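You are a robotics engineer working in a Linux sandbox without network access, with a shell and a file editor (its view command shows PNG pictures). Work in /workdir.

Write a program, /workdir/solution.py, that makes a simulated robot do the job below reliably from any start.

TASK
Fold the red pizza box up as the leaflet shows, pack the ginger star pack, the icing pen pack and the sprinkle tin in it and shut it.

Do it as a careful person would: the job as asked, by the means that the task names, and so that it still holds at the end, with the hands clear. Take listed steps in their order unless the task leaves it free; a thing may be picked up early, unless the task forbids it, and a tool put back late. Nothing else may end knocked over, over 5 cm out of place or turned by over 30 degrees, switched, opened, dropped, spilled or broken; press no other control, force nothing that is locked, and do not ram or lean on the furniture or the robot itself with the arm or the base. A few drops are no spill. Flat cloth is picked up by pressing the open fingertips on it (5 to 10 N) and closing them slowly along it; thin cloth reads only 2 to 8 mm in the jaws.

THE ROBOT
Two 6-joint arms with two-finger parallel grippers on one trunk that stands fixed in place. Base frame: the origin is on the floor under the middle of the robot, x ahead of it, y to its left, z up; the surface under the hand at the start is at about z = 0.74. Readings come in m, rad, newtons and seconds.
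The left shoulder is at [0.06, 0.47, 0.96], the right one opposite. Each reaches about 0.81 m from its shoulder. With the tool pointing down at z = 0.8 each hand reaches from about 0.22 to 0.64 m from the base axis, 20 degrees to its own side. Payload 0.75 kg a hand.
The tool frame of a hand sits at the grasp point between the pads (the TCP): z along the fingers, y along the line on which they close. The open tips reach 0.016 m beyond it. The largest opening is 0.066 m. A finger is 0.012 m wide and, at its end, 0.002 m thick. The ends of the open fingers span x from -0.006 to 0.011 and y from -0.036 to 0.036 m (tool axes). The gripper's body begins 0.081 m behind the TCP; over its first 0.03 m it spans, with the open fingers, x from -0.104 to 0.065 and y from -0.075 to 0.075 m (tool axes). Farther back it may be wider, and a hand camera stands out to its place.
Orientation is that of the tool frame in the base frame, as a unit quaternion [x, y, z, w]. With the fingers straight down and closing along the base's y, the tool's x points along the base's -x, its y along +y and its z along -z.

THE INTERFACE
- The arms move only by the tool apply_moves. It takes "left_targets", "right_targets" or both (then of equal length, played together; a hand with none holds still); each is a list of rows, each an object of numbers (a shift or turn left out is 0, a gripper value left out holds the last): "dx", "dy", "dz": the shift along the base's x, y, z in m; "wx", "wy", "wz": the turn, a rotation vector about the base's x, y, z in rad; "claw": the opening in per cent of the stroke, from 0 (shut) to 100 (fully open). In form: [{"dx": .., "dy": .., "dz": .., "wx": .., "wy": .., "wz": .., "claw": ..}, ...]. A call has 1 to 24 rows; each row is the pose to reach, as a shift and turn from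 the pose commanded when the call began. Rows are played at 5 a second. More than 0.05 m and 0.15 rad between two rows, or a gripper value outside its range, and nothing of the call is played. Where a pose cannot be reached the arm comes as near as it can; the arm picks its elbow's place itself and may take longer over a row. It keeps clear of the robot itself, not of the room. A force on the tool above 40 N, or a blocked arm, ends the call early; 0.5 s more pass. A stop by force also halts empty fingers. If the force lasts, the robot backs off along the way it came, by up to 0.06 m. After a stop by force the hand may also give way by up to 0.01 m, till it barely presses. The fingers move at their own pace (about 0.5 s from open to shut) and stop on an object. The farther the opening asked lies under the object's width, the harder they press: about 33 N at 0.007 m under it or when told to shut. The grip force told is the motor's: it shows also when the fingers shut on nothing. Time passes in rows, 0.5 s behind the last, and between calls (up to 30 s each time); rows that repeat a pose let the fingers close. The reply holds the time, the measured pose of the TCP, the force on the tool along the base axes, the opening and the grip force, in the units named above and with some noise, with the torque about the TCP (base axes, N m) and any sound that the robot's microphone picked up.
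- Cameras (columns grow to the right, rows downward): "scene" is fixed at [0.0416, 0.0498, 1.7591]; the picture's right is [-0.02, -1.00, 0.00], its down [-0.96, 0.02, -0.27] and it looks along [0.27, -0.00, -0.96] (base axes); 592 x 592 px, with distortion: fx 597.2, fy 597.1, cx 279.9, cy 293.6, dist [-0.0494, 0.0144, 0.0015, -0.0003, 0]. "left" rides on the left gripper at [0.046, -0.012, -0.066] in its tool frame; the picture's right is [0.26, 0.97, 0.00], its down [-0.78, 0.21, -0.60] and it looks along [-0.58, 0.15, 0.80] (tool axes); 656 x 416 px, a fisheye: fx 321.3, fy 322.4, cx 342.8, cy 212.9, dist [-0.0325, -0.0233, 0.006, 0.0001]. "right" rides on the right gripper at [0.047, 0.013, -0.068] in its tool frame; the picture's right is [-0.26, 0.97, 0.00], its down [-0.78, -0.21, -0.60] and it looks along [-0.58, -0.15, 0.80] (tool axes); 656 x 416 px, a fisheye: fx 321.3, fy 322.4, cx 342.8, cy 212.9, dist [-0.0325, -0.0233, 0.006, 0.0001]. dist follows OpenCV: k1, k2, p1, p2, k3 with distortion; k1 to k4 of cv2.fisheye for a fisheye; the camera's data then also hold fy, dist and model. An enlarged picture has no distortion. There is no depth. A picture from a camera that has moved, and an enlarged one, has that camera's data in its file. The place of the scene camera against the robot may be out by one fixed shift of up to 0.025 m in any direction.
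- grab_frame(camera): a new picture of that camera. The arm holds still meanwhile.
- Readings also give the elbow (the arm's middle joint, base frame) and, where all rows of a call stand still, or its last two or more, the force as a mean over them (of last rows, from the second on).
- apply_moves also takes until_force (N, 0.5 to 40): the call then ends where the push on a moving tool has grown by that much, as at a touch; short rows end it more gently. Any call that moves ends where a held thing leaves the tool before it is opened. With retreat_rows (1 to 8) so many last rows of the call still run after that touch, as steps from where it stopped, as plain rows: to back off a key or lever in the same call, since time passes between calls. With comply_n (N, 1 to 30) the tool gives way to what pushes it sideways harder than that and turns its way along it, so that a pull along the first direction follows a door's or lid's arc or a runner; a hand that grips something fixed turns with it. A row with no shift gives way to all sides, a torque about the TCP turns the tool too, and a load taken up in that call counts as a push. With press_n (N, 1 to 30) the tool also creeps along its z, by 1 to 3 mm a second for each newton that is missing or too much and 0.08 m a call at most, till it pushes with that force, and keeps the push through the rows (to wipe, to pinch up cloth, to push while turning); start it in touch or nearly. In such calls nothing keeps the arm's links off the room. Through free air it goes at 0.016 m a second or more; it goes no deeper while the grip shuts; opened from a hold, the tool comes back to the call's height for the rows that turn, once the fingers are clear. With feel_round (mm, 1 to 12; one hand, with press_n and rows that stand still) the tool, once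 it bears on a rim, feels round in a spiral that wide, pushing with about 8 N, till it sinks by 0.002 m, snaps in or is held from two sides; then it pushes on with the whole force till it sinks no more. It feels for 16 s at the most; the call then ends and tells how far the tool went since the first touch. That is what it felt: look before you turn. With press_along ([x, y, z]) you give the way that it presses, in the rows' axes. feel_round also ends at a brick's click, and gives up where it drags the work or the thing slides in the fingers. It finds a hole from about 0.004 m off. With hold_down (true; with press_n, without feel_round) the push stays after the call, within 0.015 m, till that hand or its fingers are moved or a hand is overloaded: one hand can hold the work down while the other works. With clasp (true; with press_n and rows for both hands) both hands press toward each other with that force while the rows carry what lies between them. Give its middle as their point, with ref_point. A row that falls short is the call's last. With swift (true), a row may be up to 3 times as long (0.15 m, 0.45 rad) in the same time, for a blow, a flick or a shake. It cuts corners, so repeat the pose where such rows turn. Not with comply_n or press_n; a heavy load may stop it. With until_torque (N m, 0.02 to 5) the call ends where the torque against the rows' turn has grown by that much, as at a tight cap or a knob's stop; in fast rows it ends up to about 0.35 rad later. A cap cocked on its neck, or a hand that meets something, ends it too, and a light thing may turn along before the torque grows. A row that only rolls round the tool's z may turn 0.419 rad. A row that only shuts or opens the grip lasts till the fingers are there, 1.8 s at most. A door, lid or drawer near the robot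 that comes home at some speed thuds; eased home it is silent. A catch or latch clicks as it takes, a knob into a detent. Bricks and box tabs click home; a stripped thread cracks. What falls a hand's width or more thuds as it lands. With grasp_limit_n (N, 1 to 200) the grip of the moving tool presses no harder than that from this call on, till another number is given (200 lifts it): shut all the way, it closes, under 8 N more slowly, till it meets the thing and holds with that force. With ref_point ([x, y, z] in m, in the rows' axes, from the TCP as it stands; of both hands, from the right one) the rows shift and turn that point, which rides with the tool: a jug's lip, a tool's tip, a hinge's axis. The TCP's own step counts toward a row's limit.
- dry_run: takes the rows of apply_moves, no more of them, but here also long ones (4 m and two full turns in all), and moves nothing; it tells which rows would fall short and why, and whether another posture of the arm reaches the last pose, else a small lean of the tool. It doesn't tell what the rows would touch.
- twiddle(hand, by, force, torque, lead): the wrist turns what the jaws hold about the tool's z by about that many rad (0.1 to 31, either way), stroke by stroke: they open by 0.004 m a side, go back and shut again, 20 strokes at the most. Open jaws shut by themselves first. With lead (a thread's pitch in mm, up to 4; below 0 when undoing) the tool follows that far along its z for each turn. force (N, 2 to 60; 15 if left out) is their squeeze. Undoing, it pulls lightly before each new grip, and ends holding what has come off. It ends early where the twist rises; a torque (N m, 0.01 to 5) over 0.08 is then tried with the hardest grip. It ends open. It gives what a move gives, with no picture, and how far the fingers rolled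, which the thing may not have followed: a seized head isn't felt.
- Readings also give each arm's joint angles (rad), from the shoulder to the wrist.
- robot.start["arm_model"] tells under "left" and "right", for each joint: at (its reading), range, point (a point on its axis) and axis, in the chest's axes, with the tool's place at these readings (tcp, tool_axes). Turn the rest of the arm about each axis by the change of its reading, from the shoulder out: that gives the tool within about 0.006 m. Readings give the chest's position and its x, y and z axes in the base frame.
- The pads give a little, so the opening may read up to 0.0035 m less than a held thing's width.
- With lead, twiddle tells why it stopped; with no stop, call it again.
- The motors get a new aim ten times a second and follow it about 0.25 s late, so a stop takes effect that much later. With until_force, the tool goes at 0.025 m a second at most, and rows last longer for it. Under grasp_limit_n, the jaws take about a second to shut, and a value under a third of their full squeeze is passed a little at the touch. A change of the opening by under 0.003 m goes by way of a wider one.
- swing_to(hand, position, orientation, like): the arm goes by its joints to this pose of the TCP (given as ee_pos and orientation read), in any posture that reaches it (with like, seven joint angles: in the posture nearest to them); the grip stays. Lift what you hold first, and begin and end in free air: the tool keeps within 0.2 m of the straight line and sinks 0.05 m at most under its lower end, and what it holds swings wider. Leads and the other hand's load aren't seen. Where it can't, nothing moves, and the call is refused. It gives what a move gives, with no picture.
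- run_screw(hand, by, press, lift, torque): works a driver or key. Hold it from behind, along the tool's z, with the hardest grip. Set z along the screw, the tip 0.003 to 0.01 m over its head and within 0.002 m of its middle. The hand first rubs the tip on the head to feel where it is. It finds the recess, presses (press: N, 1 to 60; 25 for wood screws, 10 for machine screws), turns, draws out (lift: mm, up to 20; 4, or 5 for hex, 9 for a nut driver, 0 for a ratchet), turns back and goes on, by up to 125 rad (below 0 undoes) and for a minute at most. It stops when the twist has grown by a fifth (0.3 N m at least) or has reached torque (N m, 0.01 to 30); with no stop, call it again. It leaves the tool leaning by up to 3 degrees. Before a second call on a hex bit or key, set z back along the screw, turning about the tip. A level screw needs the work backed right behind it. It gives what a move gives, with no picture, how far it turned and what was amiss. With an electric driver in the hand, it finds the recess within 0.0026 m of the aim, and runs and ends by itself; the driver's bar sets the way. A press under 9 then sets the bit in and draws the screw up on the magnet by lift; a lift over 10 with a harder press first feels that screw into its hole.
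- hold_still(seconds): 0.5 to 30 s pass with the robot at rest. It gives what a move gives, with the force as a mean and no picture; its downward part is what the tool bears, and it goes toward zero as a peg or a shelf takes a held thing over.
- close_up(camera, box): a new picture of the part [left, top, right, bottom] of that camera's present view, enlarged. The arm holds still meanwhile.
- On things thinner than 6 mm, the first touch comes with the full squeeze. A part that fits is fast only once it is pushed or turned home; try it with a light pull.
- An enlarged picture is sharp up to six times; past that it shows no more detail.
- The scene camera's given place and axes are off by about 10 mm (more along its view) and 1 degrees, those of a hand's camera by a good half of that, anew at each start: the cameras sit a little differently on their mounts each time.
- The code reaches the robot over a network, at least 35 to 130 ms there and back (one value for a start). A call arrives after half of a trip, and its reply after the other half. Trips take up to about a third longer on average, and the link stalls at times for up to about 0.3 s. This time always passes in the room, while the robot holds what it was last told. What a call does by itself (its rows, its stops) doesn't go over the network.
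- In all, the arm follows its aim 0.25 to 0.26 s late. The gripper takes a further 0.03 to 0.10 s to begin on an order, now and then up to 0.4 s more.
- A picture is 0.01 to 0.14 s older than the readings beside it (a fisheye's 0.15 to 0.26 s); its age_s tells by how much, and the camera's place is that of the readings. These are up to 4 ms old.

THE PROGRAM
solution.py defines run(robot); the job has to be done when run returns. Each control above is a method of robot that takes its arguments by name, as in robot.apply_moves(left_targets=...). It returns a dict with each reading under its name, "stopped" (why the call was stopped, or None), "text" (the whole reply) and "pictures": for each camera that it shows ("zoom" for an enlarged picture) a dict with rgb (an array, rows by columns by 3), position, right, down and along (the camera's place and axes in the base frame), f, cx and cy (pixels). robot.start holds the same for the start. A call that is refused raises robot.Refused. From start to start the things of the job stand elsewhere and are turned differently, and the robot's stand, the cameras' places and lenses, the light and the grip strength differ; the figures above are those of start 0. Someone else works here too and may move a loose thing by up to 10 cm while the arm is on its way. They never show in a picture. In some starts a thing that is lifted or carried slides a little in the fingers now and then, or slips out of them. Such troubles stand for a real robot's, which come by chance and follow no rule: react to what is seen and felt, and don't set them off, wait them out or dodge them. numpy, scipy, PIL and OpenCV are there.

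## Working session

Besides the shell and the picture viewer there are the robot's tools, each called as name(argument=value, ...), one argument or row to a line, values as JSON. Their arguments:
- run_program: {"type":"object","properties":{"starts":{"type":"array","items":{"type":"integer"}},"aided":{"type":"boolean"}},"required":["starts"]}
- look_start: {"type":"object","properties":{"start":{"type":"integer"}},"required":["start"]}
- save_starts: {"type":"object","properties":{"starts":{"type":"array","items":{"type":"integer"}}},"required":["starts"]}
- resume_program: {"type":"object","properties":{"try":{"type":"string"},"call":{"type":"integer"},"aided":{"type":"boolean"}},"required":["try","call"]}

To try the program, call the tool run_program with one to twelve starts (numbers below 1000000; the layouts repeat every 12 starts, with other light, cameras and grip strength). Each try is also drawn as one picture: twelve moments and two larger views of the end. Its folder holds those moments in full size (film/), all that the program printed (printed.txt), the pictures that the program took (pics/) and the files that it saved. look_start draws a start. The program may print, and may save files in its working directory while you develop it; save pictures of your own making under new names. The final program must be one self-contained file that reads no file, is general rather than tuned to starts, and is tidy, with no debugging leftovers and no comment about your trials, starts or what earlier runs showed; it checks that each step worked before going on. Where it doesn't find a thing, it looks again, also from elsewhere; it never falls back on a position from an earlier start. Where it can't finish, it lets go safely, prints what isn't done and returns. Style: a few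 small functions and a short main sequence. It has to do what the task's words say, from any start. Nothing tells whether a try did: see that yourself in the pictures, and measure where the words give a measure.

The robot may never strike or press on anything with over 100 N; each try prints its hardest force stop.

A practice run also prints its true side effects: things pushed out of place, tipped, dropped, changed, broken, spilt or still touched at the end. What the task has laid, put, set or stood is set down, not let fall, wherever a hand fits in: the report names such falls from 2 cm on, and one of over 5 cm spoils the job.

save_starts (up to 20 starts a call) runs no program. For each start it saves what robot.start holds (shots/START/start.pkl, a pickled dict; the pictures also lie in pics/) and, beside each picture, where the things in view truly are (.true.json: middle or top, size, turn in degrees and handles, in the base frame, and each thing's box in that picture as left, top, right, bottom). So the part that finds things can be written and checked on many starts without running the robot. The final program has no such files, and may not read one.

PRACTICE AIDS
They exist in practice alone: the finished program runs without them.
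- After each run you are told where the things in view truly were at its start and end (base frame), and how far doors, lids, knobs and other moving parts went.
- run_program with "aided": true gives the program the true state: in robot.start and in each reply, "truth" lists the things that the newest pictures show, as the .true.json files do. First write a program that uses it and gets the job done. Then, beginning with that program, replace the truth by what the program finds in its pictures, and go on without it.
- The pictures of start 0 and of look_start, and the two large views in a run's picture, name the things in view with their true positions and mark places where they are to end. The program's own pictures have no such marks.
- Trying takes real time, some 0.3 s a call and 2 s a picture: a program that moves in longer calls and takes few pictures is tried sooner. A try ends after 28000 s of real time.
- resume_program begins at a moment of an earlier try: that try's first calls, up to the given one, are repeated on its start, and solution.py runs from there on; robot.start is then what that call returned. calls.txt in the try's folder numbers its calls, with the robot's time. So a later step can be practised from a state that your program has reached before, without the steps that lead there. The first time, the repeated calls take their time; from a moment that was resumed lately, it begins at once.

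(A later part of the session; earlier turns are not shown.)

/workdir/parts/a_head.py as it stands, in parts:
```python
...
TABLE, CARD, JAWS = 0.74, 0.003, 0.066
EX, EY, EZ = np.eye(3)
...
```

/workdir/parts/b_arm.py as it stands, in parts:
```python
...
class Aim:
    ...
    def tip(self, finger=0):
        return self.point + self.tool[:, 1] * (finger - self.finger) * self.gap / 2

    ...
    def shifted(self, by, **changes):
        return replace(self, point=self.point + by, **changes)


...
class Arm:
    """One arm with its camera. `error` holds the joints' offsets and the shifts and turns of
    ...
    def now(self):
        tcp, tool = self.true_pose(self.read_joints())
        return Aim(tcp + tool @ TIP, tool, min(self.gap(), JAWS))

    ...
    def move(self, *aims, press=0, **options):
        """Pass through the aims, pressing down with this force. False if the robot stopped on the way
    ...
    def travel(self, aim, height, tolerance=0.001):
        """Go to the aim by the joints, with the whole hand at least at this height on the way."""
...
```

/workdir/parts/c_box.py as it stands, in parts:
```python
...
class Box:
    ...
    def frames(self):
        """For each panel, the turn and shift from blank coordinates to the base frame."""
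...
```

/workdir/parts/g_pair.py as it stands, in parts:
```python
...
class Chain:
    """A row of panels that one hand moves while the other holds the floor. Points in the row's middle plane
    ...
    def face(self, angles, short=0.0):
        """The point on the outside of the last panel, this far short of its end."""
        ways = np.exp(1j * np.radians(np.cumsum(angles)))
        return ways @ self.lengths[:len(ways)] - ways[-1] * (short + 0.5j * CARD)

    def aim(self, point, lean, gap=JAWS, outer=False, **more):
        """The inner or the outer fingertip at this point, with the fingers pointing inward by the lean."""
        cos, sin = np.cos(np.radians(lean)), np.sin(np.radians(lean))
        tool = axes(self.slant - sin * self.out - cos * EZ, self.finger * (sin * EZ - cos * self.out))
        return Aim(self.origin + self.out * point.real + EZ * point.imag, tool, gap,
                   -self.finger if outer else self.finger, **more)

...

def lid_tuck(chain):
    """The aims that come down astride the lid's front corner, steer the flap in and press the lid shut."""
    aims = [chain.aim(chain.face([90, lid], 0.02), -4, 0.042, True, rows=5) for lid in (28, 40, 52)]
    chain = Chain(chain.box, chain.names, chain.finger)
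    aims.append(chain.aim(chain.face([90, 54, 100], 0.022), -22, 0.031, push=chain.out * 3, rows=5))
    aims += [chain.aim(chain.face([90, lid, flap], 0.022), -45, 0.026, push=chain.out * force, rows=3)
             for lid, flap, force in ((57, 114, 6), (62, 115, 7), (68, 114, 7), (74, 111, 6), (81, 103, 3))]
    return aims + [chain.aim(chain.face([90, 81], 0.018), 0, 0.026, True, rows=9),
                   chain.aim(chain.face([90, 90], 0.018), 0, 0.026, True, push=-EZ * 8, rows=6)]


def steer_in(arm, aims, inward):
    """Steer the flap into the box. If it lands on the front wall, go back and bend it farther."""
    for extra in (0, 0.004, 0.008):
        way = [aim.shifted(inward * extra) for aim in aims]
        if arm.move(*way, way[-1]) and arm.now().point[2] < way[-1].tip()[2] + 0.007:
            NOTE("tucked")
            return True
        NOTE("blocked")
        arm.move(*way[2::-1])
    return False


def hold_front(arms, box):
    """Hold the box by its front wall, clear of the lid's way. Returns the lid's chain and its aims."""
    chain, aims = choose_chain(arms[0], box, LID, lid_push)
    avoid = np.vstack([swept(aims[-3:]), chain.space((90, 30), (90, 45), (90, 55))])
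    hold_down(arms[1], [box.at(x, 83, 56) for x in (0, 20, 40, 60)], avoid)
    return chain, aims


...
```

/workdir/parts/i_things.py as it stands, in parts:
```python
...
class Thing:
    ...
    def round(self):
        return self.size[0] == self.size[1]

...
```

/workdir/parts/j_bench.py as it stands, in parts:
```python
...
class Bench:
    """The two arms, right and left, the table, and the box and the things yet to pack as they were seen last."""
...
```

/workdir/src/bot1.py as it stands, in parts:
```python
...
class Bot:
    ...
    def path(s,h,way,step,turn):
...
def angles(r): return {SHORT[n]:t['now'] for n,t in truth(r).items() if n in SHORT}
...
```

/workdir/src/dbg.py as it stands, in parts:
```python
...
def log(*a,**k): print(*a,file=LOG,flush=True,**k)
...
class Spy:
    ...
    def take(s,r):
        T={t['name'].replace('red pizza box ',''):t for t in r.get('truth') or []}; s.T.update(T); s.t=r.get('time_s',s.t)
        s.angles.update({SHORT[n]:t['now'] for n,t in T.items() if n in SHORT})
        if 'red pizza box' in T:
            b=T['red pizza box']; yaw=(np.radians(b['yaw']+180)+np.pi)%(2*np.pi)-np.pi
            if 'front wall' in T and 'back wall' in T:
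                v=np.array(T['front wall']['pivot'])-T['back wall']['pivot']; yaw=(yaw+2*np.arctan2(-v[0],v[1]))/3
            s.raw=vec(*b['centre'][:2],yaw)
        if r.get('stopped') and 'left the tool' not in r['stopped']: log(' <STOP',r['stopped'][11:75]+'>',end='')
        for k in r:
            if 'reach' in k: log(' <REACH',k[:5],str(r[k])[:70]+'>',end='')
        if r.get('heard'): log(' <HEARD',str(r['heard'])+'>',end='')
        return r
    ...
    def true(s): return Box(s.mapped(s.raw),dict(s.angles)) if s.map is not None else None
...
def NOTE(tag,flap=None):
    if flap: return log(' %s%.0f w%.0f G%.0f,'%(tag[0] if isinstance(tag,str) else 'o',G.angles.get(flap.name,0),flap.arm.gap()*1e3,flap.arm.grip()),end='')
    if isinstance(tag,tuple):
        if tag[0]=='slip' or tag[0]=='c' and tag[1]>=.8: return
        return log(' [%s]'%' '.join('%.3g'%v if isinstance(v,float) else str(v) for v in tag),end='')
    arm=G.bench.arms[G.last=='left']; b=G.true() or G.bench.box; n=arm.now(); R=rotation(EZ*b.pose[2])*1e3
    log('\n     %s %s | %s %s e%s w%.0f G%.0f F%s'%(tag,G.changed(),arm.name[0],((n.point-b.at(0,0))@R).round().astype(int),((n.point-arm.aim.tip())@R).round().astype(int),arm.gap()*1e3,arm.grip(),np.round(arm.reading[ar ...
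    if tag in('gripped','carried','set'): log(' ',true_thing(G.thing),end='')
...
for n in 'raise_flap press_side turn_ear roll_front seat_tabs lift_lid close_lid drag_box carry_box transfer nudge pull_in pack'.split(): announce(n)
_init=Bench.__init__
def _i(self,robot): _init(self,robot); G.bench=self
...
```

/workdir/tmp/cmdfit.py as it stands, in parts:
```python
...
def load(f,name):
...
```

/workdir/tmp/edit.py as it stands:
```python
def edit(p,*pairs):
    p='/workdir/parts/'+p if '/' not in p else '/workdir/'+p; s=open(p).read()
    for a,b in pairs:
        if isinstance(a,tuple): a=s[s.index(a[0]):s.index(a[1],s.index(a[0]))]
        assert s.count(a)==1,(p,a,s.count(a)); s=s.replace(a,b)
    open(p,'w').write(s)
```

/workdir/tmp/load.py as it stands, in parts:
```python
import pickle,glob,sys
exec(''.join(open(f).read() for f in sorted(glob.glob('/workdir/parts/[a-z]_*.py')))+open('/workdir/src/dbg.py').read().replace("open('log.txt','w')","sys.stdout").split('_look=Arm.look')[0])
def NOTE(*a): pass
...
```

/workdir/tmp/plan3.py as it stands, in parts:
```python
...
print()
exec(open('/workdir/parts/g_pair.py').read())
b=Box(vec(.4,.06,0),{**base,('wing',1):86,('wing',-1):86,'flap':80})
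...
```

```bash
cd /workdir && cp -r parts parts_v8; cut -c1-230 runs/055_start8/log.txt | grep -v '^     \(insist\|swept\)' | head -170
```

```text
began 07:46:59
[ -2  -2  -9  56 -35  15   0  -1  -1   1   5  -1  -4  -2   9  -5 -12   2]
[ 19  -4   1 -45  32  -5   2   5   3   1   4   7   7  -5  -3   2  -2   5]
 => #0 t156 q0.86 429 -303 -50  | T  | err  
table 0.277 -44 [[0.637, -0.073, 3.022], [0.437, -0.06, 2.192], [0.509, -0.008, 1.433]]
 [goal 0.356 -0.32 -0.866]drag_box => #1 t184 q0.77 354 -318 -48  | T  | err  
raise_flap side- c0 w61 G2, c0 w59 G5, c0 w57 G10, l11 w51 G0, => #2 t234 q0.77 361 -323 -48 side-=10 | T side-=11 | err  
 [goal 0.334 -0.31 -0.832]drag_box => #3 t249 q0.70 335 -308 -47  | T  | err  ear--=5
raise_flap side- c11 w59 G4, c11 w57 G6, l11 w53 G0, => #4 t302 q0.72 343 -318 -47 side-=11 | T side-=11 | err  ear--=5
 [goal 0.333 -0.31 -0.818]drag_box => #5 t317 q0.69 333 -311 -47  | T  | err  ear--=5
raise_flap side- c11 w59 G0, c11 w56 G1, c11 w53 G5, l57 w51 G0, => #6 t370 q0.68 338 -316 -47 side-=25 | T side-=25 | err  ear--=8
raise_flap side- c25 w55 G0, c25 w53 G1, c25 w50 G6, <STOP row 18 (right hand): the force on the tool passed its limit at 4> l44 w48 G5, => #7 t422 q0.68 339 -319 -47 side-=26 | T side-=25 | err  ear--=8
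raise_flap side- c25 w54 G2, c25 w52 G3, c26 w50 G8, l56 w47 G12, => #8 t475 q0.68 341 -332 -50 side-=24 | T side-=24 | err  ear--=9
 [goal 0.377 -0.32 -0.879]drag_box => #9 t492 q0.72 365 -323 -51  | T  | err  ear--=6
 [goal 0.377 -0.32 -0.884]drag_box => #10 t506 q0.75 380 -319 -51  | T  | err  
raise_flap side- c24 w55 G5, l59 w48 G9, => #11 t558 q0.75 393 -335 -50 side-=29 | T side-=28 | err  
raise_flap side- c28 w53 G1, c28 w51 G6, l75 w45 G0, => #12 t609 q0.76 401 -345 -49 side-=37 | T side-=37 | err  
 [goal 0.375 -0.32 -0.851]drag_box => #13 t624 q0.76 375 -316 -47  | T  | err  
 [goal 0.334 -0.31 -0.826]drag_box => #14 t642 q0.68 334 -309 -46  | T  | err  
raise_flap side- <STOP row 11 (right hand): the force on the tool passed its limit at 4> o31 w46 G9, => #15 t687 q0.67 344 -324 -48 side-=32 | T side-=32 | err  
 [goal 0.385 -0.32 -0.846]drag_box => #16 t705 q0.77 387 -320 -49  | T  | err  
raise_flap side- o118 w11 G0, => #17 t757 q0.80 401 -337 -50 side-=64 | T side-=62 | err  
 [goal 0.387 -0.31 -0.873]drag_box => #18 t772 q0.78 389 -310 -49  | T  | err  ear--=-4
raise_flap side- o141 w20 G10, <STOP row 4 (right hand): the force on the tool passed its limit at 44> d130 w21 G3, => #19 t823 q0.80 408 -338 -50 side-=75 | T side-=75 | err  
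 [goal 0.34 -0.31 -0.611]carry_box => #20 t866 q0.81 341 -312 -36  | T  | err  
raise_flap side- o143 w15 G11, <STOP row 3 (right hand): the force on the tool passed its limit at 45> d135 w22 G2, => #21 t916 q0.83 368 -341 -43 side-=78 | T side-=78 | err  
 [goal 0.332 -0.3 -0.524]carry_box => #22 t961 q0.83 334 -299 -30  | T  | err  
raise_flap side+ c0 w61 G3, c0 w59 G5, c0 w57 G11, l5 w50 G0, => #23 t999 q0.84 330 -295 -30 side+=3 | T side+=5 ear--=3 | err  
raise_flap side+ c5 w58 G2, c5 w57 G8, l52 w54 G0, => #24 t1037 q0.83 329 -290 -30 side+=20 | T side+=23 | err  
raise_flap side+ c23 w56 G0, c23 w53 G3, c23 w52 G9, l66 w43 G22, => #25 t1078 q0.82 325 -282 -29 side+=32 | T side+=32 side-=81 | err  
raise_flap side+ o126 w12 G0, => #26 t1115 q0.83 322 -277 -28 side+=67 | T side+=67 | err  
raise_flap side+ o140 w21 G7, d139 w22 G1, => #27 t1160 q0.83 316 -271 -25 side+=82 | T side+=81 ear--=6 | err  
 #28 err(-1 -0 1) [saw 0.969] [c 0.7]
transfer
     gripped  | r [ 18 240   3] e[-2 -3 -3] w38 G32 F[4 4 0]  true [ 20. 240.] z10 yaw-24 tilt0
     carried  | r [218 151  40] e[ 0  1 -1] w37 G32 F[3 2 0]  true [219. 149.] z47 yaw-62 tilt1
     set  | r [217 148   3] e[-1 -2 -3] w37 G32 F[-5 -1  6]  true [218. 145.] z10 yaw-62 tilt0 #29 err(1 1 -1) [saw 0.618] #30 err(-4 1 0) [saw 0.737] [c 0.7]
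transfer
     gripped  | r [ 63 320  11] e[ 0 -1 -1] w44 G33 F[-2 -3  0]  true [ 64. 322.] z13 yaw6 tilt0
     carried  | r [293 158  47] e[0 1 0] w44 G33 F[ 7  4 -2]  true [295. 157.] z49 yaw-39 tilt0
     set  | r [293 158  12] e[0 0 0] w44 G32 F[-5 -3  7]  true [294. 158.] z13 yaw-39 tilt1 #31 err(-3 1 0) [saw 0.455] [goal 0.395 -0.115 -0.0873]carry_box => #32 t1294 q0.75 395 -115 -5  | T side-=78 ear--=3 | err  ear-+=-19 ear
press_side side- [c 0.7]
press_side side+
 [goal 0.406 -0.0506 0]carry_box => #35 t1446 q0.84 406 -49 -0  | T  | err  
turn_ear ear+- [c 0.7]
turn_ear ear-- [c 0.7]
turn_ear ear++ [c 0.6]
turn_ear ear-+
roll_front [c 0.6]carry_box [c 0.6]
     front front=89 side-=91 top=97 inner=63 | l [-5 79 35] e[ 0 -7 13] w16 G31 F[ 3 -4 10]
     squeezed  | l [-5 79 35] e[ 0 -7 13] w16 G31 F[ 2 -2 10]
     rocked top=70 inner=110 | l [-5 82 35] e[ 1 -4 13] w9 G29 F[ 2 -3 11] <HEARD click, click>
     slid top=81 inner=99 | l [-4 82 30] e[ 1 -4  8] w9 G33 F[ 3 -4 18]
     opened inner=97 | l [-10  85  16] e[ -6   3 -14] w20 G0 F[-3  6  1] => #40 t1798 q0.87 402 -56 -1 front=90 top=44 inner=89 | T front=90 top=82 inner=97 | err [-2 -1  0] top=-38 inner=-8
seat_tabs
     pressed  | l [17 82 57] e[0 0 1] w50 G0 F[-2  2 25] => #41 t1834 q0.88 402 -55 -1 front=89 top=44 inner=89 | T front=90 top=82 inner=97 | err [-2 -2  0] top=-38 inner=-8
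 [goal 0.446 -0.0233 -0.175]carry_box => #42 t1862 q0.93 444 -24 -10  | T  | err [-2  0  1] top=5 inner=-5
raise_flap wing+ c0 w52 G3, c0 w50 G10, l4 w43 G0, => #43 t1899 q0.91 444 -22 -10 wing+=6 | T wing+=4 | err  top=5 inner=-5
raise_flap wing+ c4 w51 G1, c4 w49 G7, l21 w43 G0, => #44 t1935 q0.91 439 -20 -12 wing+=22 | T wing+=21 | err [-2 -1  0] top=5 inner=-4
raise_flap wing+ c21 w49 G6, l65 w38 G21, => #45 t1974 q0.91 435 -16 -15 wing+=30 | T wing+=34 | err [-2 -2  0] wing+=-4 top=5 inner=-4
 [goal 0.446 -0.0233 -0.175]carry_box => #46 t2003 q0.92 445 -23 -11  | T  | err [-2 -1  0] top=5 inner=-4
raise_flap wing+ o142 w14 G0, => #47 t2039 q0.92 437 -21 -12 wing+=77 | T wing+=77 | err [-2 -1  0] top=5 inner=-4
 [goal 0.456 -0.0133 -0.0873]carry_box => #48 t2064 q0.93 454 -14 -6  | T  | err [-2 -2  1] top=5 inner=-4
raise_flap wing+ o162 w12 G0, d162 w12 G0, => #49 t2112 q0.93 452 -14 -6 wing+=96 | T wing+=96 | err [-2 -1  0] top=5 inner=-4
raise_flap wing- c0 w51 G7, c0 w50 G13, l19 w44 G0, => #50 t2148 q0.92 464 -16 -5 wing-=20 | T wing-=19 | err  top=5 inner=-4
raise_flap wing- c19 w50 G5, l61 w39 G6, => #51 t2179 q0.89 482 -17 -4 wing-=29 | T wing-=31 | err [-2 -1  1] top=5 inner=-4
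 [goal 0.466 -0.00332 -0.0873]carry_box => #52 t2203 q0.93 465 -5 -5  | T  | err  top=5 inner=-4
raise_flap wing- c31 w45 G3, c37 w41 G5, l92 w31 G0, => #53 t2235 q0.91 477 -5 -4 wing-=46 | T wing-=47 | err  top=5 inner=-4
 [goal 0.466 -0.00332 -0.0873]carry_box => #54 t2258 q0.93 466 -2 -5  | T  | err  top=5 inner=-4
raise_flap wing- o156 w14 G0, d156 w14 G0, => #55 t2296 q0.94 473 -2 -4 wing-=97 | T wing-=93 | err  top=5 inner=-4
raise_flap flap c0 w51 G5, c1 w50 G16, l19 w43 G0, => #56 t2330 q0.92 476 22 -5 flap=19 | T flap=19 | err  top=5 inner=-4
 [goal 0.466 -0.00332 -0.0873]carry_box => #57 t2360 q0.91 468 -1 -5  | T  | err [-2 -1  0] top=5 inner=-4
raise_flap flap c19 w50 G4, l59 w41 G0, => #58 t2389 q0.93 470 27 -6 flap=33 | T flap=33 | err [-2 -2  1] top=5 inner=-4
 [goal 0.466 -0.00332 -0.0873]carry_box => #59 t2419 q0.90 465 -7 -5  | T  | err  top=5 inner=-4
raise_flap flap o142 w13 G0, => #60 t2450 q0.92 465 2 -4 flap=75 | T flap=73 | err [-3 -2  0] top=5 inner=-4

pack ginger star pack => #61 t2450 q0.91 466 2 -4  | T  | err [-3 -2  0] top=5 inner=-4
 [goal 0.405 -0.125 -0.0873]carry_box => #62 t2477 q0.85 404 -123 -5  | T  | err [-1 -3  0] ear--=5 top=5 inner=-4
 #63 err(-3 1 1) [saw 0.385] [lies 168 285 42 98]
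pull_in [c 0] => #64 t2517 q0.83 404 -123 -5  | T  | err [-1 -3  0] ear--=4 top=5 inner=-4
 #65 err(-2 2 1) [saw 0.555] [lies 133 250 18 73]
pull_in [c 0.7] => #66 t2541 q0.83 404 -124 -5  | T  | err [-1 -3  0] ear--=5 top=5 inner=-4
 #67 err(0 1 1) [saw 0.876] [lies 100 217 -13 43] [c 0.4]
transfer
     gripped  | r [160  16  14] e[2 3 2] w50 G32 F[-3 -2  2]  true [157.  15.] z13 yaw-2 tilt0
     carried  | r [ 0 16 51] e[ 1 -1  1] w50 G31 F[ 0  0 -4]  true [-2. 17.] z50 yaw-0 tilt1
     set  | r [-1 17 17] e[-1  0  2] w50 G31 F[-2 -3  8]  true [-4. 18.] z16 yaw-0 tilt0 => #68 t2598 q0.86 404 -124 -5  | T  | err [-1 -3  0] ear--=5 top=5 inner=-4
 #69 err(-0 -0 1) [saw 1.2] [lies -60 55 -7 46]
nudge
     set  | r [-6  3 16] e[-1  0 -1] w50 G0 F[1 0 3]  true [-4. 39.] z16 yaw1 tilt0 => #70 t2629 q0.84 404 -122 -5  | T  | err [-2 -3  0] ear--=5 top=4 inner=-4
 #71 err(-1 -1 -0) [saw 1.23] [lies -60 55 15 67]
pack icing pen pack => #72 t2661 q0.87 404 -122 -5  | T  | err [-2 -2  0] ear--=4 top=4 inner=-4
 #73 err(1 1 -1) [saw 0.638] [lies 156 207 -151 -37] [c 0.7]
transfer
     gripped  | r [179 -95   3] e[-1 -1 -3] w37 G32 F[4 3 1]  true [180. -96.] z10 yaw-82 tilt0
     carried  | r [ -2 -27  44] e[-1  1  0] w37 G33 F[ 4  4 -3]  true [ -1. -26.] z51 yaw2 tilt0
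     set  | r [ -2 -32   6] e[ 0 -4 -3] w37 G32 F[0 1 2]  true [ -2. -30.] z13 yaw1 tilt0 => #74 t2712 q0.86 404 -122 -5  | T  | err [-2 -3  1] ear--=5 top=4 inner=-4
 #75 err(-1 -1 0) [saw 0.739] [lies -56 54 -48 -9]
nudge
     set  | r [ -1 -34  12] e[1 0 1] w50 G0 F[ 6  4 -2]  true [-1. -7.] z13 yaw-0 tilt0 => #76 t2743 q0.88 404 -122 -5  | T  | err [-2 -3  1] ear--=5 top=4 inner=-4
 #77 err(-1 -1 0) [saw 0.798] [lies -57 54 -25 14]
pack sprinkle tin => #78 t2759 q0.88 404 -122 -5  | T  | err [-2 -3  1] ear+-=4 ear--=5 top=4 inner=-4
 #79 err(-2 2 0) [saw 0.338] [lies 232 278 -133 -87]
transfer
     gripped  | r [ 256 -112   10] e[ 1 -2 -2] w44 G33 F[7 4 0]  true [ 258. -114.] z13 yaw-58 tilt0
     carried  | r [ -1 -58  51] e[0 1 1] w44 G33 F[-5 -6  0]  true [ -1. -59.] z54 yaw27 tilt1
     set  | r [ -2 -61  13] e[ 0 -2 -2] w44 G32 F[-4 -4  4]  true [ -2. -62.] z16 yaw27 tilt0 => #80 t2800 q0.88 404 -122 -5  | T  | err [-2 -3  1] ear--=5 top=4 inner=-4
 #81 err(0 -0 0) [saw 0.309] [lies -23 23 -83 -37] [goal 0.466 -0.00332 0]carry_box => #82 t2834 q0.83 466 -3 -0  | T  | err [-2 -1  0] ear--=4 top=4 inner=-4
lift_lid
     lifted lid=13 flap=60 | r [  -3 -202  202] e[-1 -5  0] w2 G33 F[-5 -7 -1] => #83 t2901 q0.84 466 -4 -1 back=8 lid=8 | T back=14 lid=-1 flap=72 | err  back=-6 lid=9 inner=-4
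close_lid
     ajar back=90 lid=52 | r [ -2 -70  62] e[-2  3 -1] w51 G1 F[-2 -4  5] [c 0.6]
     tucked lid=81 flap=127 | l [-5 57 68] e[-4 -5  1] w23 G3 F[0 0 2]
     shut lid=90 flap=91 | l [-4 67 57] e[-2  0  1] w26 G0 F[-3  1 15] => #84 t3019 q0.83 466 1 -1 back=87 lid=89 | T back=88 lid=91 | err [-2  1  0] flap=-17

END t3038 real2209 side+=91 ear+-=90 back=88 ear-+=90 ear++=90 front=90 wing+=96 side-=90 lid=91 ear--=90 top=84 inner=95 wing-=93 flap=89 true [-4. 39.] z16 yaw-0 tilt0 true [-2. -7.] z13 yaw-0 tilt0 true [ -1. -61.] z16 yaw27 ti
```

View /workdir/runs/055_start8/film.png

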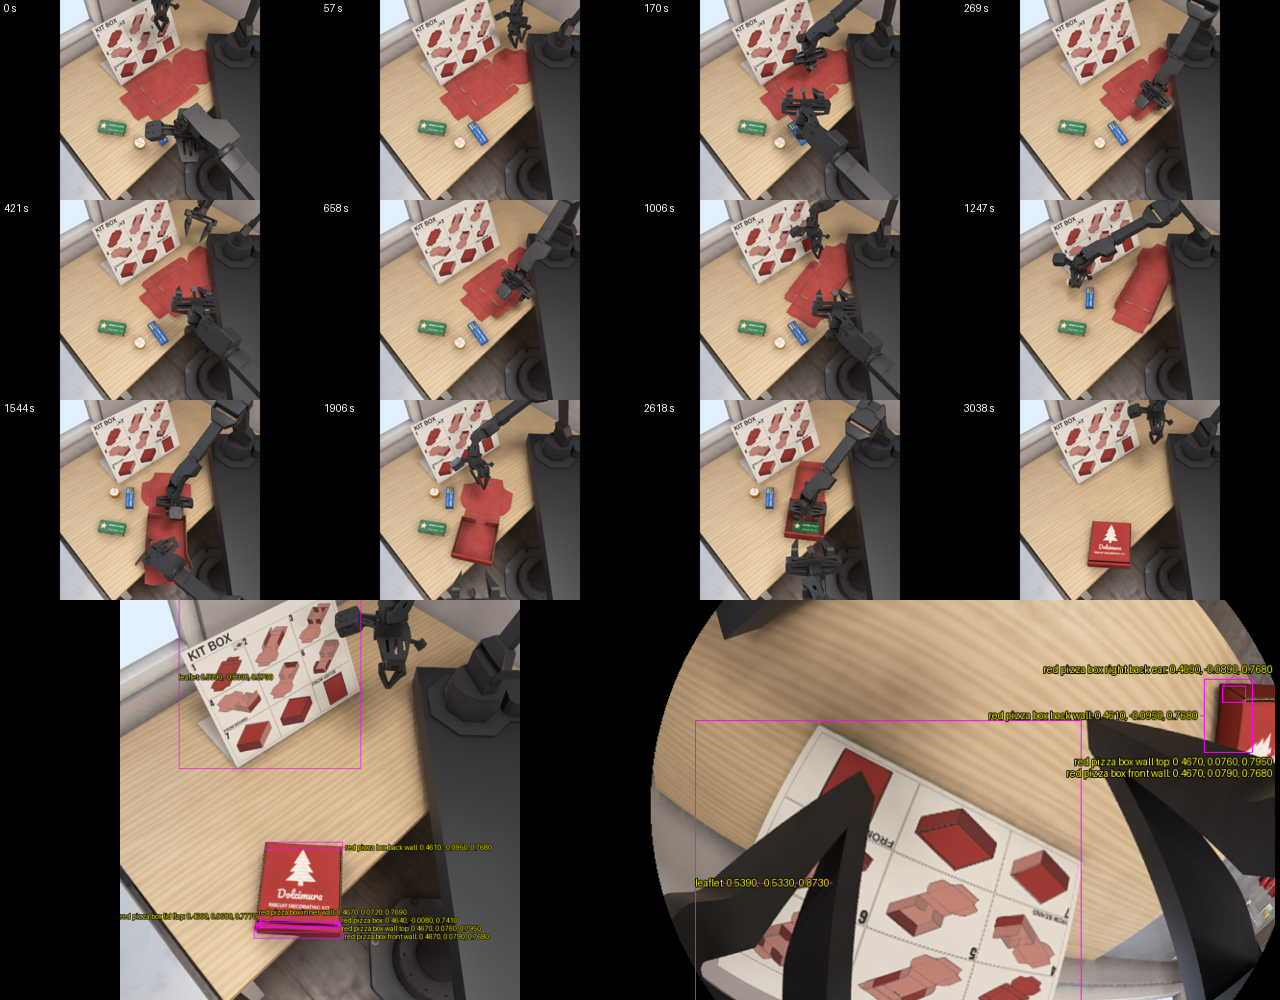

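```bash
cd /workdir && cat > tmp/sum.py <<'E'
import sys,glob,re,collections
for f in sorted(glob.glob(f'/workdir/runs/{sys.argv[1]}_*/log.txt')):
    s=open(f).read(); c=collections.Counter(re.findall(r'(raise_flap \S+|press_side \S+|turn_ear \S+|roll_front|seat_tabs|lift_lid|close_lid|drag_box|carry_box|transfer|nudge|pull_in|blocked|EXC|REFUSED|REACH|STOP|saw)',s))
    g=lambda k:c.get(k,0)
    q=[float(x) for x in re.findall(r' q(\d\.\d\d)',s)]
    print(f.split('/')[-2][4:].ljust(9),'side',g('raise_flap side-'),g('raise_flap side+'),'press',g('press_side side-'),g('press_side side+'),'ears',*[g('turn_ear ear'+e) for e in('+-','--','++','-+')],'front',g('roll_front'),g('seat_tabs'),'wing',g('raise_flap wing+'),g('raise_flap wing-'),'flap',g('raise_flap flap'),'pack',g('transfer'),g('nudge'),g('pull_in'),g('saw'),'lid',g('lift_lid'),g('close_lid'),g('blocked'),'mv',g('drag_box'),g('carry_box'),'stop',g('STOP'),*[k+str(g(k)) for k in('EXC','REFUSED','REACH') if g(k)],'qmin',min(q,default=0))
    e=s.strip().split('\n')[-1]; print('      ',re.sub(r' (side|ear|front)\S*=(89|90|91)','',e).replace('true ','')[:200])
E
python3 tmp/sum.py 055; python3 tmp/sum.py 053 | grep start
```

```text
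start20   side 6 7 press 1 1 ears 1 1 1 1 front 1 1 wing 6 5 flap 3 pack 6 2 2 17 lid 1 1 0 mv 4 18 stop 3 qmin 0.68
       END t3003 real2267 back=88 lid=92 wing-=90 top=95 inner=84 flap=88 wing+=95 [-3. 37.] z16 yaw-0 tilt0 [-2. -8.] z13 yaw-0 tilt0 [ -1. -62.] z16 yaw-80 tilt0
start32   side 5 6 press 1 1 ears 1 1 2 1 front 1 1 wing 5 4 flap 3 pack 6 2 2 17 lid 1 2 3 mv 2 13 stop 2 qmin 0.72
       END t2817 real2089 back=88 top=83 inner=96 wing-=93 lid=92 flap=88 wing+=92 [-2. 40.] z16 yaw-0 tilt0 [-1. -5.] z13 yaw-0 tilt0 [ -1. -59.] z16 yaw27 tilt0
start8    side 11 5 press 1 1 ears 1 1 1 1 front 1 1 wing 5 4 flap 3 pack 5 2 2 14 lid 1 1 0 mv 9 14 stop 4 qmin 0.67
       END t3038 real2209 back=88 wing+=96 lid=91 top=84 inner=95 wing-=93 flap=89 [-4. 39.] z16 yaw-0 tilt0 [-2. -7.] z13 yaw-0 tilt0 [ -1. -61.] z16 yaw27 tilt0
start84   side 5 5 press 1 1 ears 1 1 1 1 front 1 1 wing 7 4 flap 4 pack 3 2 0 8 lid 1 1 0 mv 3 7 stop 1 REACH2 qmin 0.75
       END t2292 real1735 back=88 top=91 inner=88 lid=90 wing-=93 wing+=96 flap=89 [ 2. 41.] z16 yaw0 tilt0 [-3. -4.] z13 yaw0 tilt0 [ -1. -58.] z16 yaw52 tilt0
start85   side 6 6 press 1 1 ears 1 1 1 1 front 1 1 wing 6 5 flap 5 pack 3 2 0 8 lid 1 1 0 mv 2 10 stop 1 qmin 0.77
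       END t2499 real1848 back=88 top=91 inner=88 wing-=94 lid=91 flap=89 wing+=92 [ 0. 38.] z16 yaw0 tilt0 [ 3. -7.] z13 yaw0 tilt0 [ -3. -55.] z16 yaw-31 tilt0
start87   side 6 5 press 1 1 ears 1 1 1 1 front 1 1 wing 4 4 flap 3 pack 3 2 0 8 lid 1 1 0 mv 2 6 stop 2 qmin 0.76
       END t2112 real1607 top=92 inner=87 back=88 lid=91 wing-=95 flap=88 wing+=93 [-1. 37.] z16 yaw0 tilt0 [-2. -9.] z13 yaw0 tilt0 [ -2. -60.] z16 yaw34 tilt0
start89   side 6 6 press 1 1 ears 1 1 1 1 front 1 1 wing 6 5 flap 3 pack 3 2 0 8 lid 1 1 0 mv 3 9 stop 0 qmin 0.79
       END t2468 real1760 top=91 back=88 inner=88 wing-=90 lid=91 wing+=94 flap=88 [-1. 42.] z16 yaw-2 tilt0 [ 6. -5.] z13 yaw0 tilt0 [ -1. -58.] z16 yaw8 tilt0
start90   side 6 5 press 1 1 ears 1 1 1 1 front 1 1 wing 7 4 flap 3 pack 4 2 0 9 lid 1 1 0 mv 4 8 stop 1 qmin 0.74
       END t2502 real1832 back=88 wing-=93 inner=88 top=91 lid=91 flap=88 wing+=93 [-1. 40.] z16 yaw1 tilt0 [-2. -5.] z13 yaw1 tilt0 [  1. -54.] z16 yaw72 tilt0
start72   side 6 7 press 1 1 ears 1 1 1 1 front 1 1 wing 6 5 flap 4 pack 3 2 0 12 lid 1 1 0 mv 3 8 stop 0 REACH2 qmin 0.73
start73   side 4 6 press 1 1 ears 1 1 1 1 front 1 1 wing 7 5 flap 4 pack 4 2 0 13 lid 1 6 0 mv 2 10 stop 6 qmin 0.45
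start74   side 4 6 press 1 1 ears 1 1 1 1 front 1 1 wing 8 5 flap 4 pack 5 2 0 16 lid 1 1 0 mv 2 9 stop 0 qmin 0.75
start75   side 6 9 press 1 1 ears 1 1 1 1 front 1 1 wing 7 4 flap 3 pack 4 2 0 14 lid 1 1 0 mv 4 8 stop 0 qmin 0.79
start76   side 4 5 press 1 1 ears 2 1 1 1 front 1 1 wing 6 5 flap 4 pack 3 2 0 12 lid 1 1 0 mv 2 8 stop 0 qmin 0.8
start77   side 5 6 press 1 1 ears 1 1 1 1 front 1 1 wing 6 4 flap 3 pack 3 2 0 12 lid 1 1 0 mv 2 9 stop 0 qmin 0.82
start78   side 4 5 press 1 1 ears 1 1 1 1 front 1 1 wing 6 8 flap 4 pack 3 2 0 12 lid 1 1 0 mv 2 12 stop 0 qmin 0.73
start79   side 5 5 press 1 1 ears 1 1 1 1 front 1 1 wing 8 4 flap 4 pack 3 2 2 14 lid 1 1 0 mv 2 11 stop 1 qmin 0.76
start81   side 7 5 press 1 1 ears 1 1 1 1 front 1 1 wing 4 5 flap 4 pack 3 2 0 12 lid 1 1 0 mv 3 9 stop 2 qmin 0.73
start82   side 5 5 press 1 1 ears 1 1 1 1 front 1 1 wing 5 7 flap 4 pack 3 2 0 12 lid 1 1 0 mv 3 8 stop 0 qmin 0.78
start83   side 6 6 press 1 1 ears 1 1 1 1 front 1 1 wing 7 5 flap 3 pack 4 3 0 14 lid 1 1 0 mv 2 8 stop 1 qmin 0.76
```

```bash
cd /workdir && sed -n '/^lift_lid/,$p' runs/055_start32/log.txt | cut -c1-250; echo; grep -n 'REACH' runs/055_start84/log.txt | cut -c1-300; echo; grep -A12 'turn_ear ear++' runs/055_start32/log.txt | cut -c1-220 | head -14; echo; sed -n '/^pack ginger/,/^lift_lid/p' runs/055_start90/log.txt | cut -c1-200
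```

```text
lift_lid [c 0.7]
     lifted lid=13 flap=58 | r [  -1 -200  203] e[ 1 -2  0] w2 G30 F[-7 -8 -2] => #75 t2588 q0.81 469 -7 -1 back=15 lid=1 | T back=16 lid=-1 flap=70 | err [-1 -2  0] inner=-5
close_lid
     ajar back=90 lid=54 | r [ -1 -73  60] e[-1  1 -4] w52 G1 F[-4 -3  4] [c 0.6]
     blocked lid=85 flap=45 | l [-4 52 79] e[ -4 -10  12] w25 G0 F[ 2 -1  4]
     blocked  | l [-5 48 79] e[ -4 -10  12] w25 G0 F[ 1 -1  5]
     blocked  | l [-5 44 79] e[-4 -9 12] w26 G0 F[ 0 -1  3]
     shut lid=63 flap=57 | l [-11  21 138] e[-10 -13   7] w26 G0 F[-1  0 -4] => #76 t2690 q0.81 467 -5 -1 back=53 lid=44 | T back=49 lid=48 | err [-1 -2  0] back=4 inner=-5 lid=-4 flap=7
close_lid
     ajar back=90 lid=60 flap=62 | r [ -7 -72  56] e[-6  2 -7] w51 G0 F[ 0 -2  0] [c 0.6]
     tucked lid=88 flap=90 | l [-2 65 72] e[3 0 5] w26 G1 F[1 1 3]
     shut  | l [-6 70 56] e[-2  1  0] w27 G0 F[ 0 -2 13] => #77 t2798 q0.79 469 -0 -1 back=87 lid=89 | T back=88 lid=92 | err [-3  1  1] inner=-5 flap=-22 wing+=5

END t2817 real2089 side+=90 back=88 side-=90 front=90 ear+-=90 top=83 ear++=90 ear--=90 ear-+=90 inner=96 wing-=93 lid=92 flap=88 wing+=92 true [-2. 40.] z16 yaw-0 tilt0 true [-1. -5.] z13 yaw-0 tilt0 true [ -1. -59.] z16 yaw27 tilt0

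2: <REACH right row 12 (row 12: the arm would meet the robot's body; short by 0.009 m > <REACH left  row 13 (row 13: the arm would meet the robot's body; short by 0.008 m >[ -5  -9  -6  16  -7 -39   0  -1   0  -1   9  -2   2  -2  -1  -1   3   9]

turn_ear ear++ [c 0.6] => #27 t1213 q0.81 401 -48 -0 ear++=-40 | T ear++=-38 | err  
turn_ear ear++ [c 0.6]
     swept ear++=164 | l [73 43 22] e[-1 -1  1] w16 G0 F[-4  4  2] => #28 t1276 q0.78 400 -49 -0 ear++=91 | T side+=91 ear++=89 | err  
turn_ear ear-+
     swept side-=91 ear-+=164 | l [-78  46  22] e[2 3 1] w15 G0 F[-3  7  2] => #29 t1322 q0.80 402 -49 -1 ear-+=90 | T side-=87 ear-+=88 | err [-2  0  0] 
roll_front [c 0.7]carry_box [c 0.6]
     front side-=90 front=89 top=93 inner=68 | l [-3 78 25] e[-2 -5  3] w19 G24 F[ 5 -9  1]
     squeezed  | l [-3 78 25] e[-2 -5  3] w18 G24 F[ 4 -8  0]
     rocked top=78 inner=103 | l [-3 82 24] e[ 0 -1  2] w9 G28 F[ 5 -9  1] <HEARD click, click>
     slid top=81 inner=100 | l [-3 82 20] e[ 0 -1 -1] w9 G27 F[  8 -10   9]
     opened  | l [-6 86  9] e[ -3   3 -11] w20 G0 F[-2  4  1] => #30 t1432 q0.87 400 -53 -1 front=89 top=42 inner=88 | T front=90 top=82 inner=97 | err  top=-40 inner=-9
seat_tabs
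     pressed  | l [17 81 57] e[0 0 1] w50 G0 F[-5  4 27] => #31 t1466 q0.89 400 -52 -1 front=89 top=42 inner=89 | T front=90 top=82 inner=97 | err  top=-40 inner=-9
 [goal 0.447 -0.0246 -0.175]carry_box => #32 t1492 q0.92 446 -23 -10  | T  | err [-2 -1  0] top=6 inner=-5

pack ginger star pack => #45 t1998 q0.85 402 65 -0  | T  | err [ 0 -3  0] ear--=6 ear-+=-4 inner=4 top=-9 ear+-=4 flap=4
 #46 err(0 -0 -1) [saw 0.548] [lies 148 255 201 325]
transfer => #47 t2030 q0.84 402 65 -0  | T  | err [ 0 -3  0] ear--=7 ear-+=-4 inner=4 top=-9 ear+-=4 flap=4
 #48 err(0 -1 -1) [saw 0.594] [lies 148 255 200 325]
transfer
     gripped  | l [199 258   9] e[-2 -1 -3] w51 G20 F[ 5 -2 -1]  true [201. 261.] z14 yaw56 tilt0
     carried  | l [-1 16 50] e[-1  0  0] w51 G20 F[ 2 -2 -2]  true [ 1. 18.] z55 yaw0 tilt0
     set  | l [-3 18 11] e[-3  1 -4] w51 G19 F[0 0 2]  true [-1. 20.] z17 yaw0 tilt0 => #49 t2074 q0.85 402 65 -0  | T  | err [ 0 -3  0] ear--=6 ear-+=-4 top=-9 ear+-=4 flap=4
 #50 err(1 -1 -0) [saw 0.947] [lies -58 58 -3 49]
nudge
     set  | l [ 0  4 17] e[0 0 0] w50 G0 F[-6  6  1]  true [-1. 39.] z16 yaw0 tilt0 => #51 t2110 q0.84 402 65 -0  | T  | err [ 0 -3  0] ear--=6 top=-10 ear+-=4 flap=4
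 #52 err(1 -2 -1) [saw 1.12] [lies -58 58 14 67]
pack icing pen pack => #53 t2126 q0.85 402 66 -0  | T  | err [ 0 -3  0] ear--=6 ear-+=-4 top=-10 ear+-=4 flap=4
 #54 err(-0 -2 -0) [saw 0.418] [lies 2 116 191 280]
transfer
     gripped  | l [ 62 234   7] e[3 1 1] w37 G20 F[-6  3  2]  true [ 61. 236.] z10 yaw-31 tilt0
     carried  | l [ -1 -28  46] e[0 0 2] w37 G21 F[-6  6  0]  true [ -3. -27.] z50 yaw0 tilt0
     set  | l [ -1 -28   9] e[-1  0  0] w37 G20 F[-3  3  6]  true [ -3. -27.] z13 yaw-1 tilt0 => #55 t2167 q0.85 402 65 -0  | T  | err [ 0 -3  0] ear--=6 ear-+=-4 top=-10 ear+-=4 flap=4
 #56 err(0 -1 0) [saw 0.737] [lies -58 52 -45 -6]
nudge
     set  | l [ -3 -37  11] e[0 1 0] w50 G0 F[ 5 -7 -2]  true [-2. -6.] z13 yaw0 tilt0 => #57 t2215 q0.84 402 65 -0  | T  | err [ 0 -4  0] ear--=7 ear-+=-4 top=-11 ear+-=4 flap=4
 #58 err(0 -2 -0) [saw 0.769] [lies -57 54 -22 16]
pack sprinkle tin => #59 t2232 q0.84 402 65 -0  | T  | err [ 0 -4  0] ear--=6 top=-11 ear+-=4 flap=4
 #60 err(-0 -2 0) [saw 0.62] [lies -86 -40 190 236]
transfer
     gripped  | l [-63 209  11] e[-1  0 -1] w45 G22 F[ 3 -2  0]  true [-63. 210.] z13 yaw25 tilt0
     carried  | l [  0 -61  51] e[ 0 -1  1] w45 G22 F[ 7 -8 -3]  true [  0. -59.] z53 yaw71 tilt1
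     set  | l [ -1 -56  13] e[-1  4 -2] w45 G22 F[-2  1  3]  true [ -1. -54.] z16 yaw71 tilt0 => #61 t2286 q0.83 402 65 -0  | T  | err [ 0 -4  0] ear--=6 ear-+=-4 top=-11 ear+-=4 flap=4
 #62 err(0 -1 0) [saw 0.533] [lies -22 24 -74 -28]lift_lid [c 0.6]
     lifted lid=14 flap=65 | r [   1 -200  204] e[ 3 -2  3] w2 G33 F[ -5 -10  -1] => #63 t2365 q0.74 403 70 -0 back=8 lid=11 | T back=14 lid=-1 flap=77 | err [ 2 -1 -1] back=-6 top=-12 lid=12 ear+-=4 
close_lid
     ajar back=90 lid=54 | r [  0 -70  61] e[-2  1 -3] w52 G0 F[-4 -8  8]
     tucked lid=82 flap=104 | l [-2 62 71] e[-3 -1  4] w26 G1 F[0 0 2]
     shut lid=90 flap=90 | l [ 0 73 55] e[-3  5 -1] w26 G0 F[-2  0  9] => #64 t2481 q0.76 404 70 -0 back=90 lid=89 | T back=88 lid=91 | err [ 2 -4  0] top=-12

END t2502 real1832 side-=90 ear--=90 ear-+=90 back=88 wing-=93 inner=88 front=90 top=91 lid=91 side+=90 ear+-=90 flap=88 wing+=93 ear++=90 true [-1. 40.] z16 yaw1 tilt0 true [-2. -5.] z13 yaw1 tilt0 t
```

```bash
cd /workdir && python3 - <<'E'
import pickle,numpy as np,json,glob
c=pickle.load(open('tmp/charts.pkl','rb'))
for n in range(12):
    TT={}
    for f in glob.glob(f'shots/{n}/pics/*.true.json'):
        j=json.load(open(f)); TT.update({t['name']:t for t in (j['things'] if isinstance(j,dict) else j)})
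    s=pickle.load(open(f'shots/{n}/start.pkl','rb'))
    g=lambda k:(' %.2f %.2f %4.0f |'%(*TT[k]['centre'][:2],TT[k]['yaw']) if k in TT else '       -        |')
    print(n,'edge %4.0f %.3f |'%(np.degrees(np.arctan2(c[n][0][1],c[n][0][0])),c[n][1]) if n in c else '',*[g(k) for k in('red pizza box','ginger star pack','icing pen pack','sprinkle tin','leaflet')],np.round(s['left_ee_pos'],2),np.round(s['right_ee_pos'],2))
E
```

```text
0 edge    0 0.189 |  0.32 -0.04 -179 |  0.55 0.28  -11 |  0.32 0.28  -98 |  0.23 0.23  -39 |        -        | [0.46 0.36 1.03] [ 0.35 -0.02  0.99]
1 edge    0 0.277 |  0.40 -0.02 -171 |  0.61 0.36  110 |  0.49 0.36 -100 |  0.31 0.25   58 |        -        | [0.36 0.34 0.99] [0.29 0.01 0.94]
2 edge    0 0.230 |  0.40 -0.04 -159 |  0.54 0.25   81 |  0.45 0.25  -88 |  0.37 0.25  172 |        -        | [0.37 0.36 1.05] [ 0.35 -0.04  1.01]
3 edge    0 0.229 |  0.38 -0.04 -149 |  0.55 0.27 -147 |  0.41 0.32  -27 |  0.29 0.27  170 |        -        | [0.37 0.29 0.97] [ 0.29 -0.01  1.06]
4 edge    0 0.214 |  0.50 -0.03 -179 |  0.56 0.31  -33 |  0.38 0.37   95 |  0.35 0.21 -160 |        -        | [0.41 0.35 0.97] [ 0.28 -0.05  1.05]
5 edge    0 0.225 |  0.44 -0.08  159 |  0.56 0.37   36 |  0.33 0.37   20 |  0.51 0.26  -82 |        -        | [0.38 0.31 1.05] [ 0.28 -0.05  0.94]
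6 edge    0 0.280 |  0.46 -0.01  158 |  0.60 0.33   57 |  0.46 0.30  149 |  0.34 0.28   26 |        -        | [0.34 0.4  1.04] [ 0.35 -0.04  0.98]
7 edge    0 0.274 |  0.45 -0.07  169 |  0.69 0.25   75 |  0.54 0.27  -53 |  0.38 0.27  -17 |        -        | [0.34 0.24 1.03] [ 0.34 -0.08  1.01]
8 edge  -44 0.277 |  0.42 -0.31  130 |  0.63 -0.08  172 |  0.43 -0.07  125 |  0.51 -0.02  161 |  0.53 -0.53 -137 | [0.35 0.06 0.99] [ 0.43 -0.4   1.06]
9 edge    0 0.277 |  0.42 0.00 -177 |  0.59 0.30   -8 |  0.44 0.30  -64 |  0.33 0.26 -107 |        -        | [0.4  0.32 0.98] [ 0.35 -0.06  0.97]
10 edge    0 0.221 |  0.40 -0.05 -174 |  0.54 0.25  175 |  0.41 0.27  -91 |  0.32 0.23   15 |        -        | [0.35 0.36 1.07] [ 0.35 -0.04  0.97]
11 edge    0 0.227 |  0.36 -0.06 -143 |  0.56 0.25 -143 |  0.36 0.27  -69 |  0.27 0.28  -70 |        -        | [0.34 0.24 1.04] [ 0.34 -0.07  1.01]
```

```bash
cd /workdir && python3 - <<'E'
import sys; sys.path.insert(0,'tmp')
from edit import edit
edit('parts/g_pair.py',
(('def lid_tuck(chain):','def hold_front'),'''def lid_tuck(chain):
    """The aims that come down astride the lid's front corner, steer the flap in and press the lid shut."""
    aims = [chain.aim(chain.face([90, lid], 0.02), -4, 0.044, True, rows=5) for lid in (28, 42, 56)]
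    chain = Chain(chain.box, chain.names, chain.finger)
    aims.append(chain.aim(chain.face([90, 57, 100], 0.015), -24, 0.036, push=chain.out * 2, rows=5))
    aims += [chain.aim(chain.face([90, lid, flap], 0.015), -45, 0.031, push=chain.out * force, rows=3)
             for lid, flap, force in ((60, 114, 5), (66, 115, 6), (72, 113, 5), (78, 106, 3))]
    return aims + [chain.aim(chain.face([90, 79], 0.018), 0, 0.026, True, rows=9),
                   chain.aim(chain.face([90, 90], 0.018), 0, 0.026, True, push=-EZ * 8, rows=6)]


def steer_in(arm, aims, inward):
    """Steer the flap into the box. If it lands on the front wall, go back and take it lower and farther in."""
    for extra in (0, 0.004, 0.008):
        way = aims[:3] + [aim.shifted((inward - EZ / 2) * extra) for aim in aims[3:]]
        if arm.move(*way[1:], way[-1]) and arm.now().point[2] < way[-1].tip()[2] + 0.007:
            NOTE("tucked")
            return True
        NOTE("blocked")
        arm.move(*(replace(aim, push=EZ * 0, rows=2) for aim in way[-2::-1]))
    return False


'''),
('''    going = going and holder.travel(aims[0], TABLE + 0.21, 0.002) and holder.move(*aims[1:4]) \\
        and steer_in(holder, aims[4:-2], chain.out) and holder.move(*aims[-2:])
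''','''    going = going and holder.travel(aims[0], TABLE + 0.21, 0.002) and steer_in(holder, aims[:-2], chain.out) \\
        and holder.move(*aims[-2:])
'''))
edit('src/dbg.py',
('''        if r.get('stopped') and''','''        if 'leaflet' in T:
            c=np.array(T['leaflet']['centre'])
            if np.abs(c-s.__dict__.setdefault('leaf',c)).max()>.0015: log(' <LEAFLET %s t%.0f>'%(((c-s.leaf)*1e3).round()[:2],s.t),end=''); s.leaf=c
        if r.get('stopped') and'''),
('''_init=Bench.__init__''','''_steer=steer_in
def steer_in(arm,aims,inward):
    def mv(*aims,**k):
        for a in aims:
            if not Arm.move(arm,a,**k): return False
            b=G.true()
            if b and a.rows>2:
                sp,sh=b.frames()['flap']; n=arm.now(); f=max((1,-1),key=lambda f:n.tip(f)[1]); p=(n.tip(f)-sh)@sp*1e3
                log(' (%.0f %.0f %.0f: %.0f %.0f)'%(*[b.angles.get(k,0) for k in('back','lid','flap')],-302.7-p[1],-p[2]),end='')
        return True
    arm.move=mv
    try: return _steer(arm,aims,inward)
    finally: del arm.move
_init=Bench.__init__'''))
E
python3 - <<'E'
import pickle,numpy as np
c=pickle.load(open('/workdir/tmp/charts.pkl','rb'))
for n in range(12): print(n,c[n][1].round(3),[ (f.min(0).round(2),f.max(0).round(2)) for f in c[n][2]])
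E
```

```text
0 0.189 [(array([ 0.63, -0.28], dtype=float32), array([0.87, 0.24], dtype=float32))]
1 0.277 [(array([ 0.7 , -0.18], dtype=float32), array([0.9 , 0.28], dtype=float32))]
2 0.23 [(array([ 0.63, -0.26], dtype=float32), array([0.9 , 0.26], dtype=float32))]
3 0.229 [(array([ 0.66, -0.24], dtype=float32), array([0.89, 0.25], dtype=float32))]
4 0.214 [(array([ 0.64, -0.2 ], dtype=float32), array([0.88, 0.29], dtype=float32))]
5 0.225 [(array([ 0.65, -0.34], dtype=float32), array([0.9, 0.2], dtype=float32))]
6 0.28 [(array([ 0.65, -0.31], dtype=float32), array([0.9, 0.2], dtype=float32))]
7 0.274 [(array([ 0.61, -0.39], dtype=float32), array([0.9 , 0.13], dtype=float32))]
8 0.277 [(array([ 0.35, -0.8 ], dtype=float32), array([ 0.83, -0.3 ], dtype=float32))]
9 0.277 [(array([ 0.65, -0.39], dtype=float32), array([0.9 , 0.09], dtype=float32))]
10 0.221 [(array([ 0.62, -0.27], dtype=float32), array([0.9 , 0.22], dtype=float32))]
11 0.227 [(array([ 0.64, -0.26], dtype=float32), array([0.89, 0.27], dtype=float32))]
```

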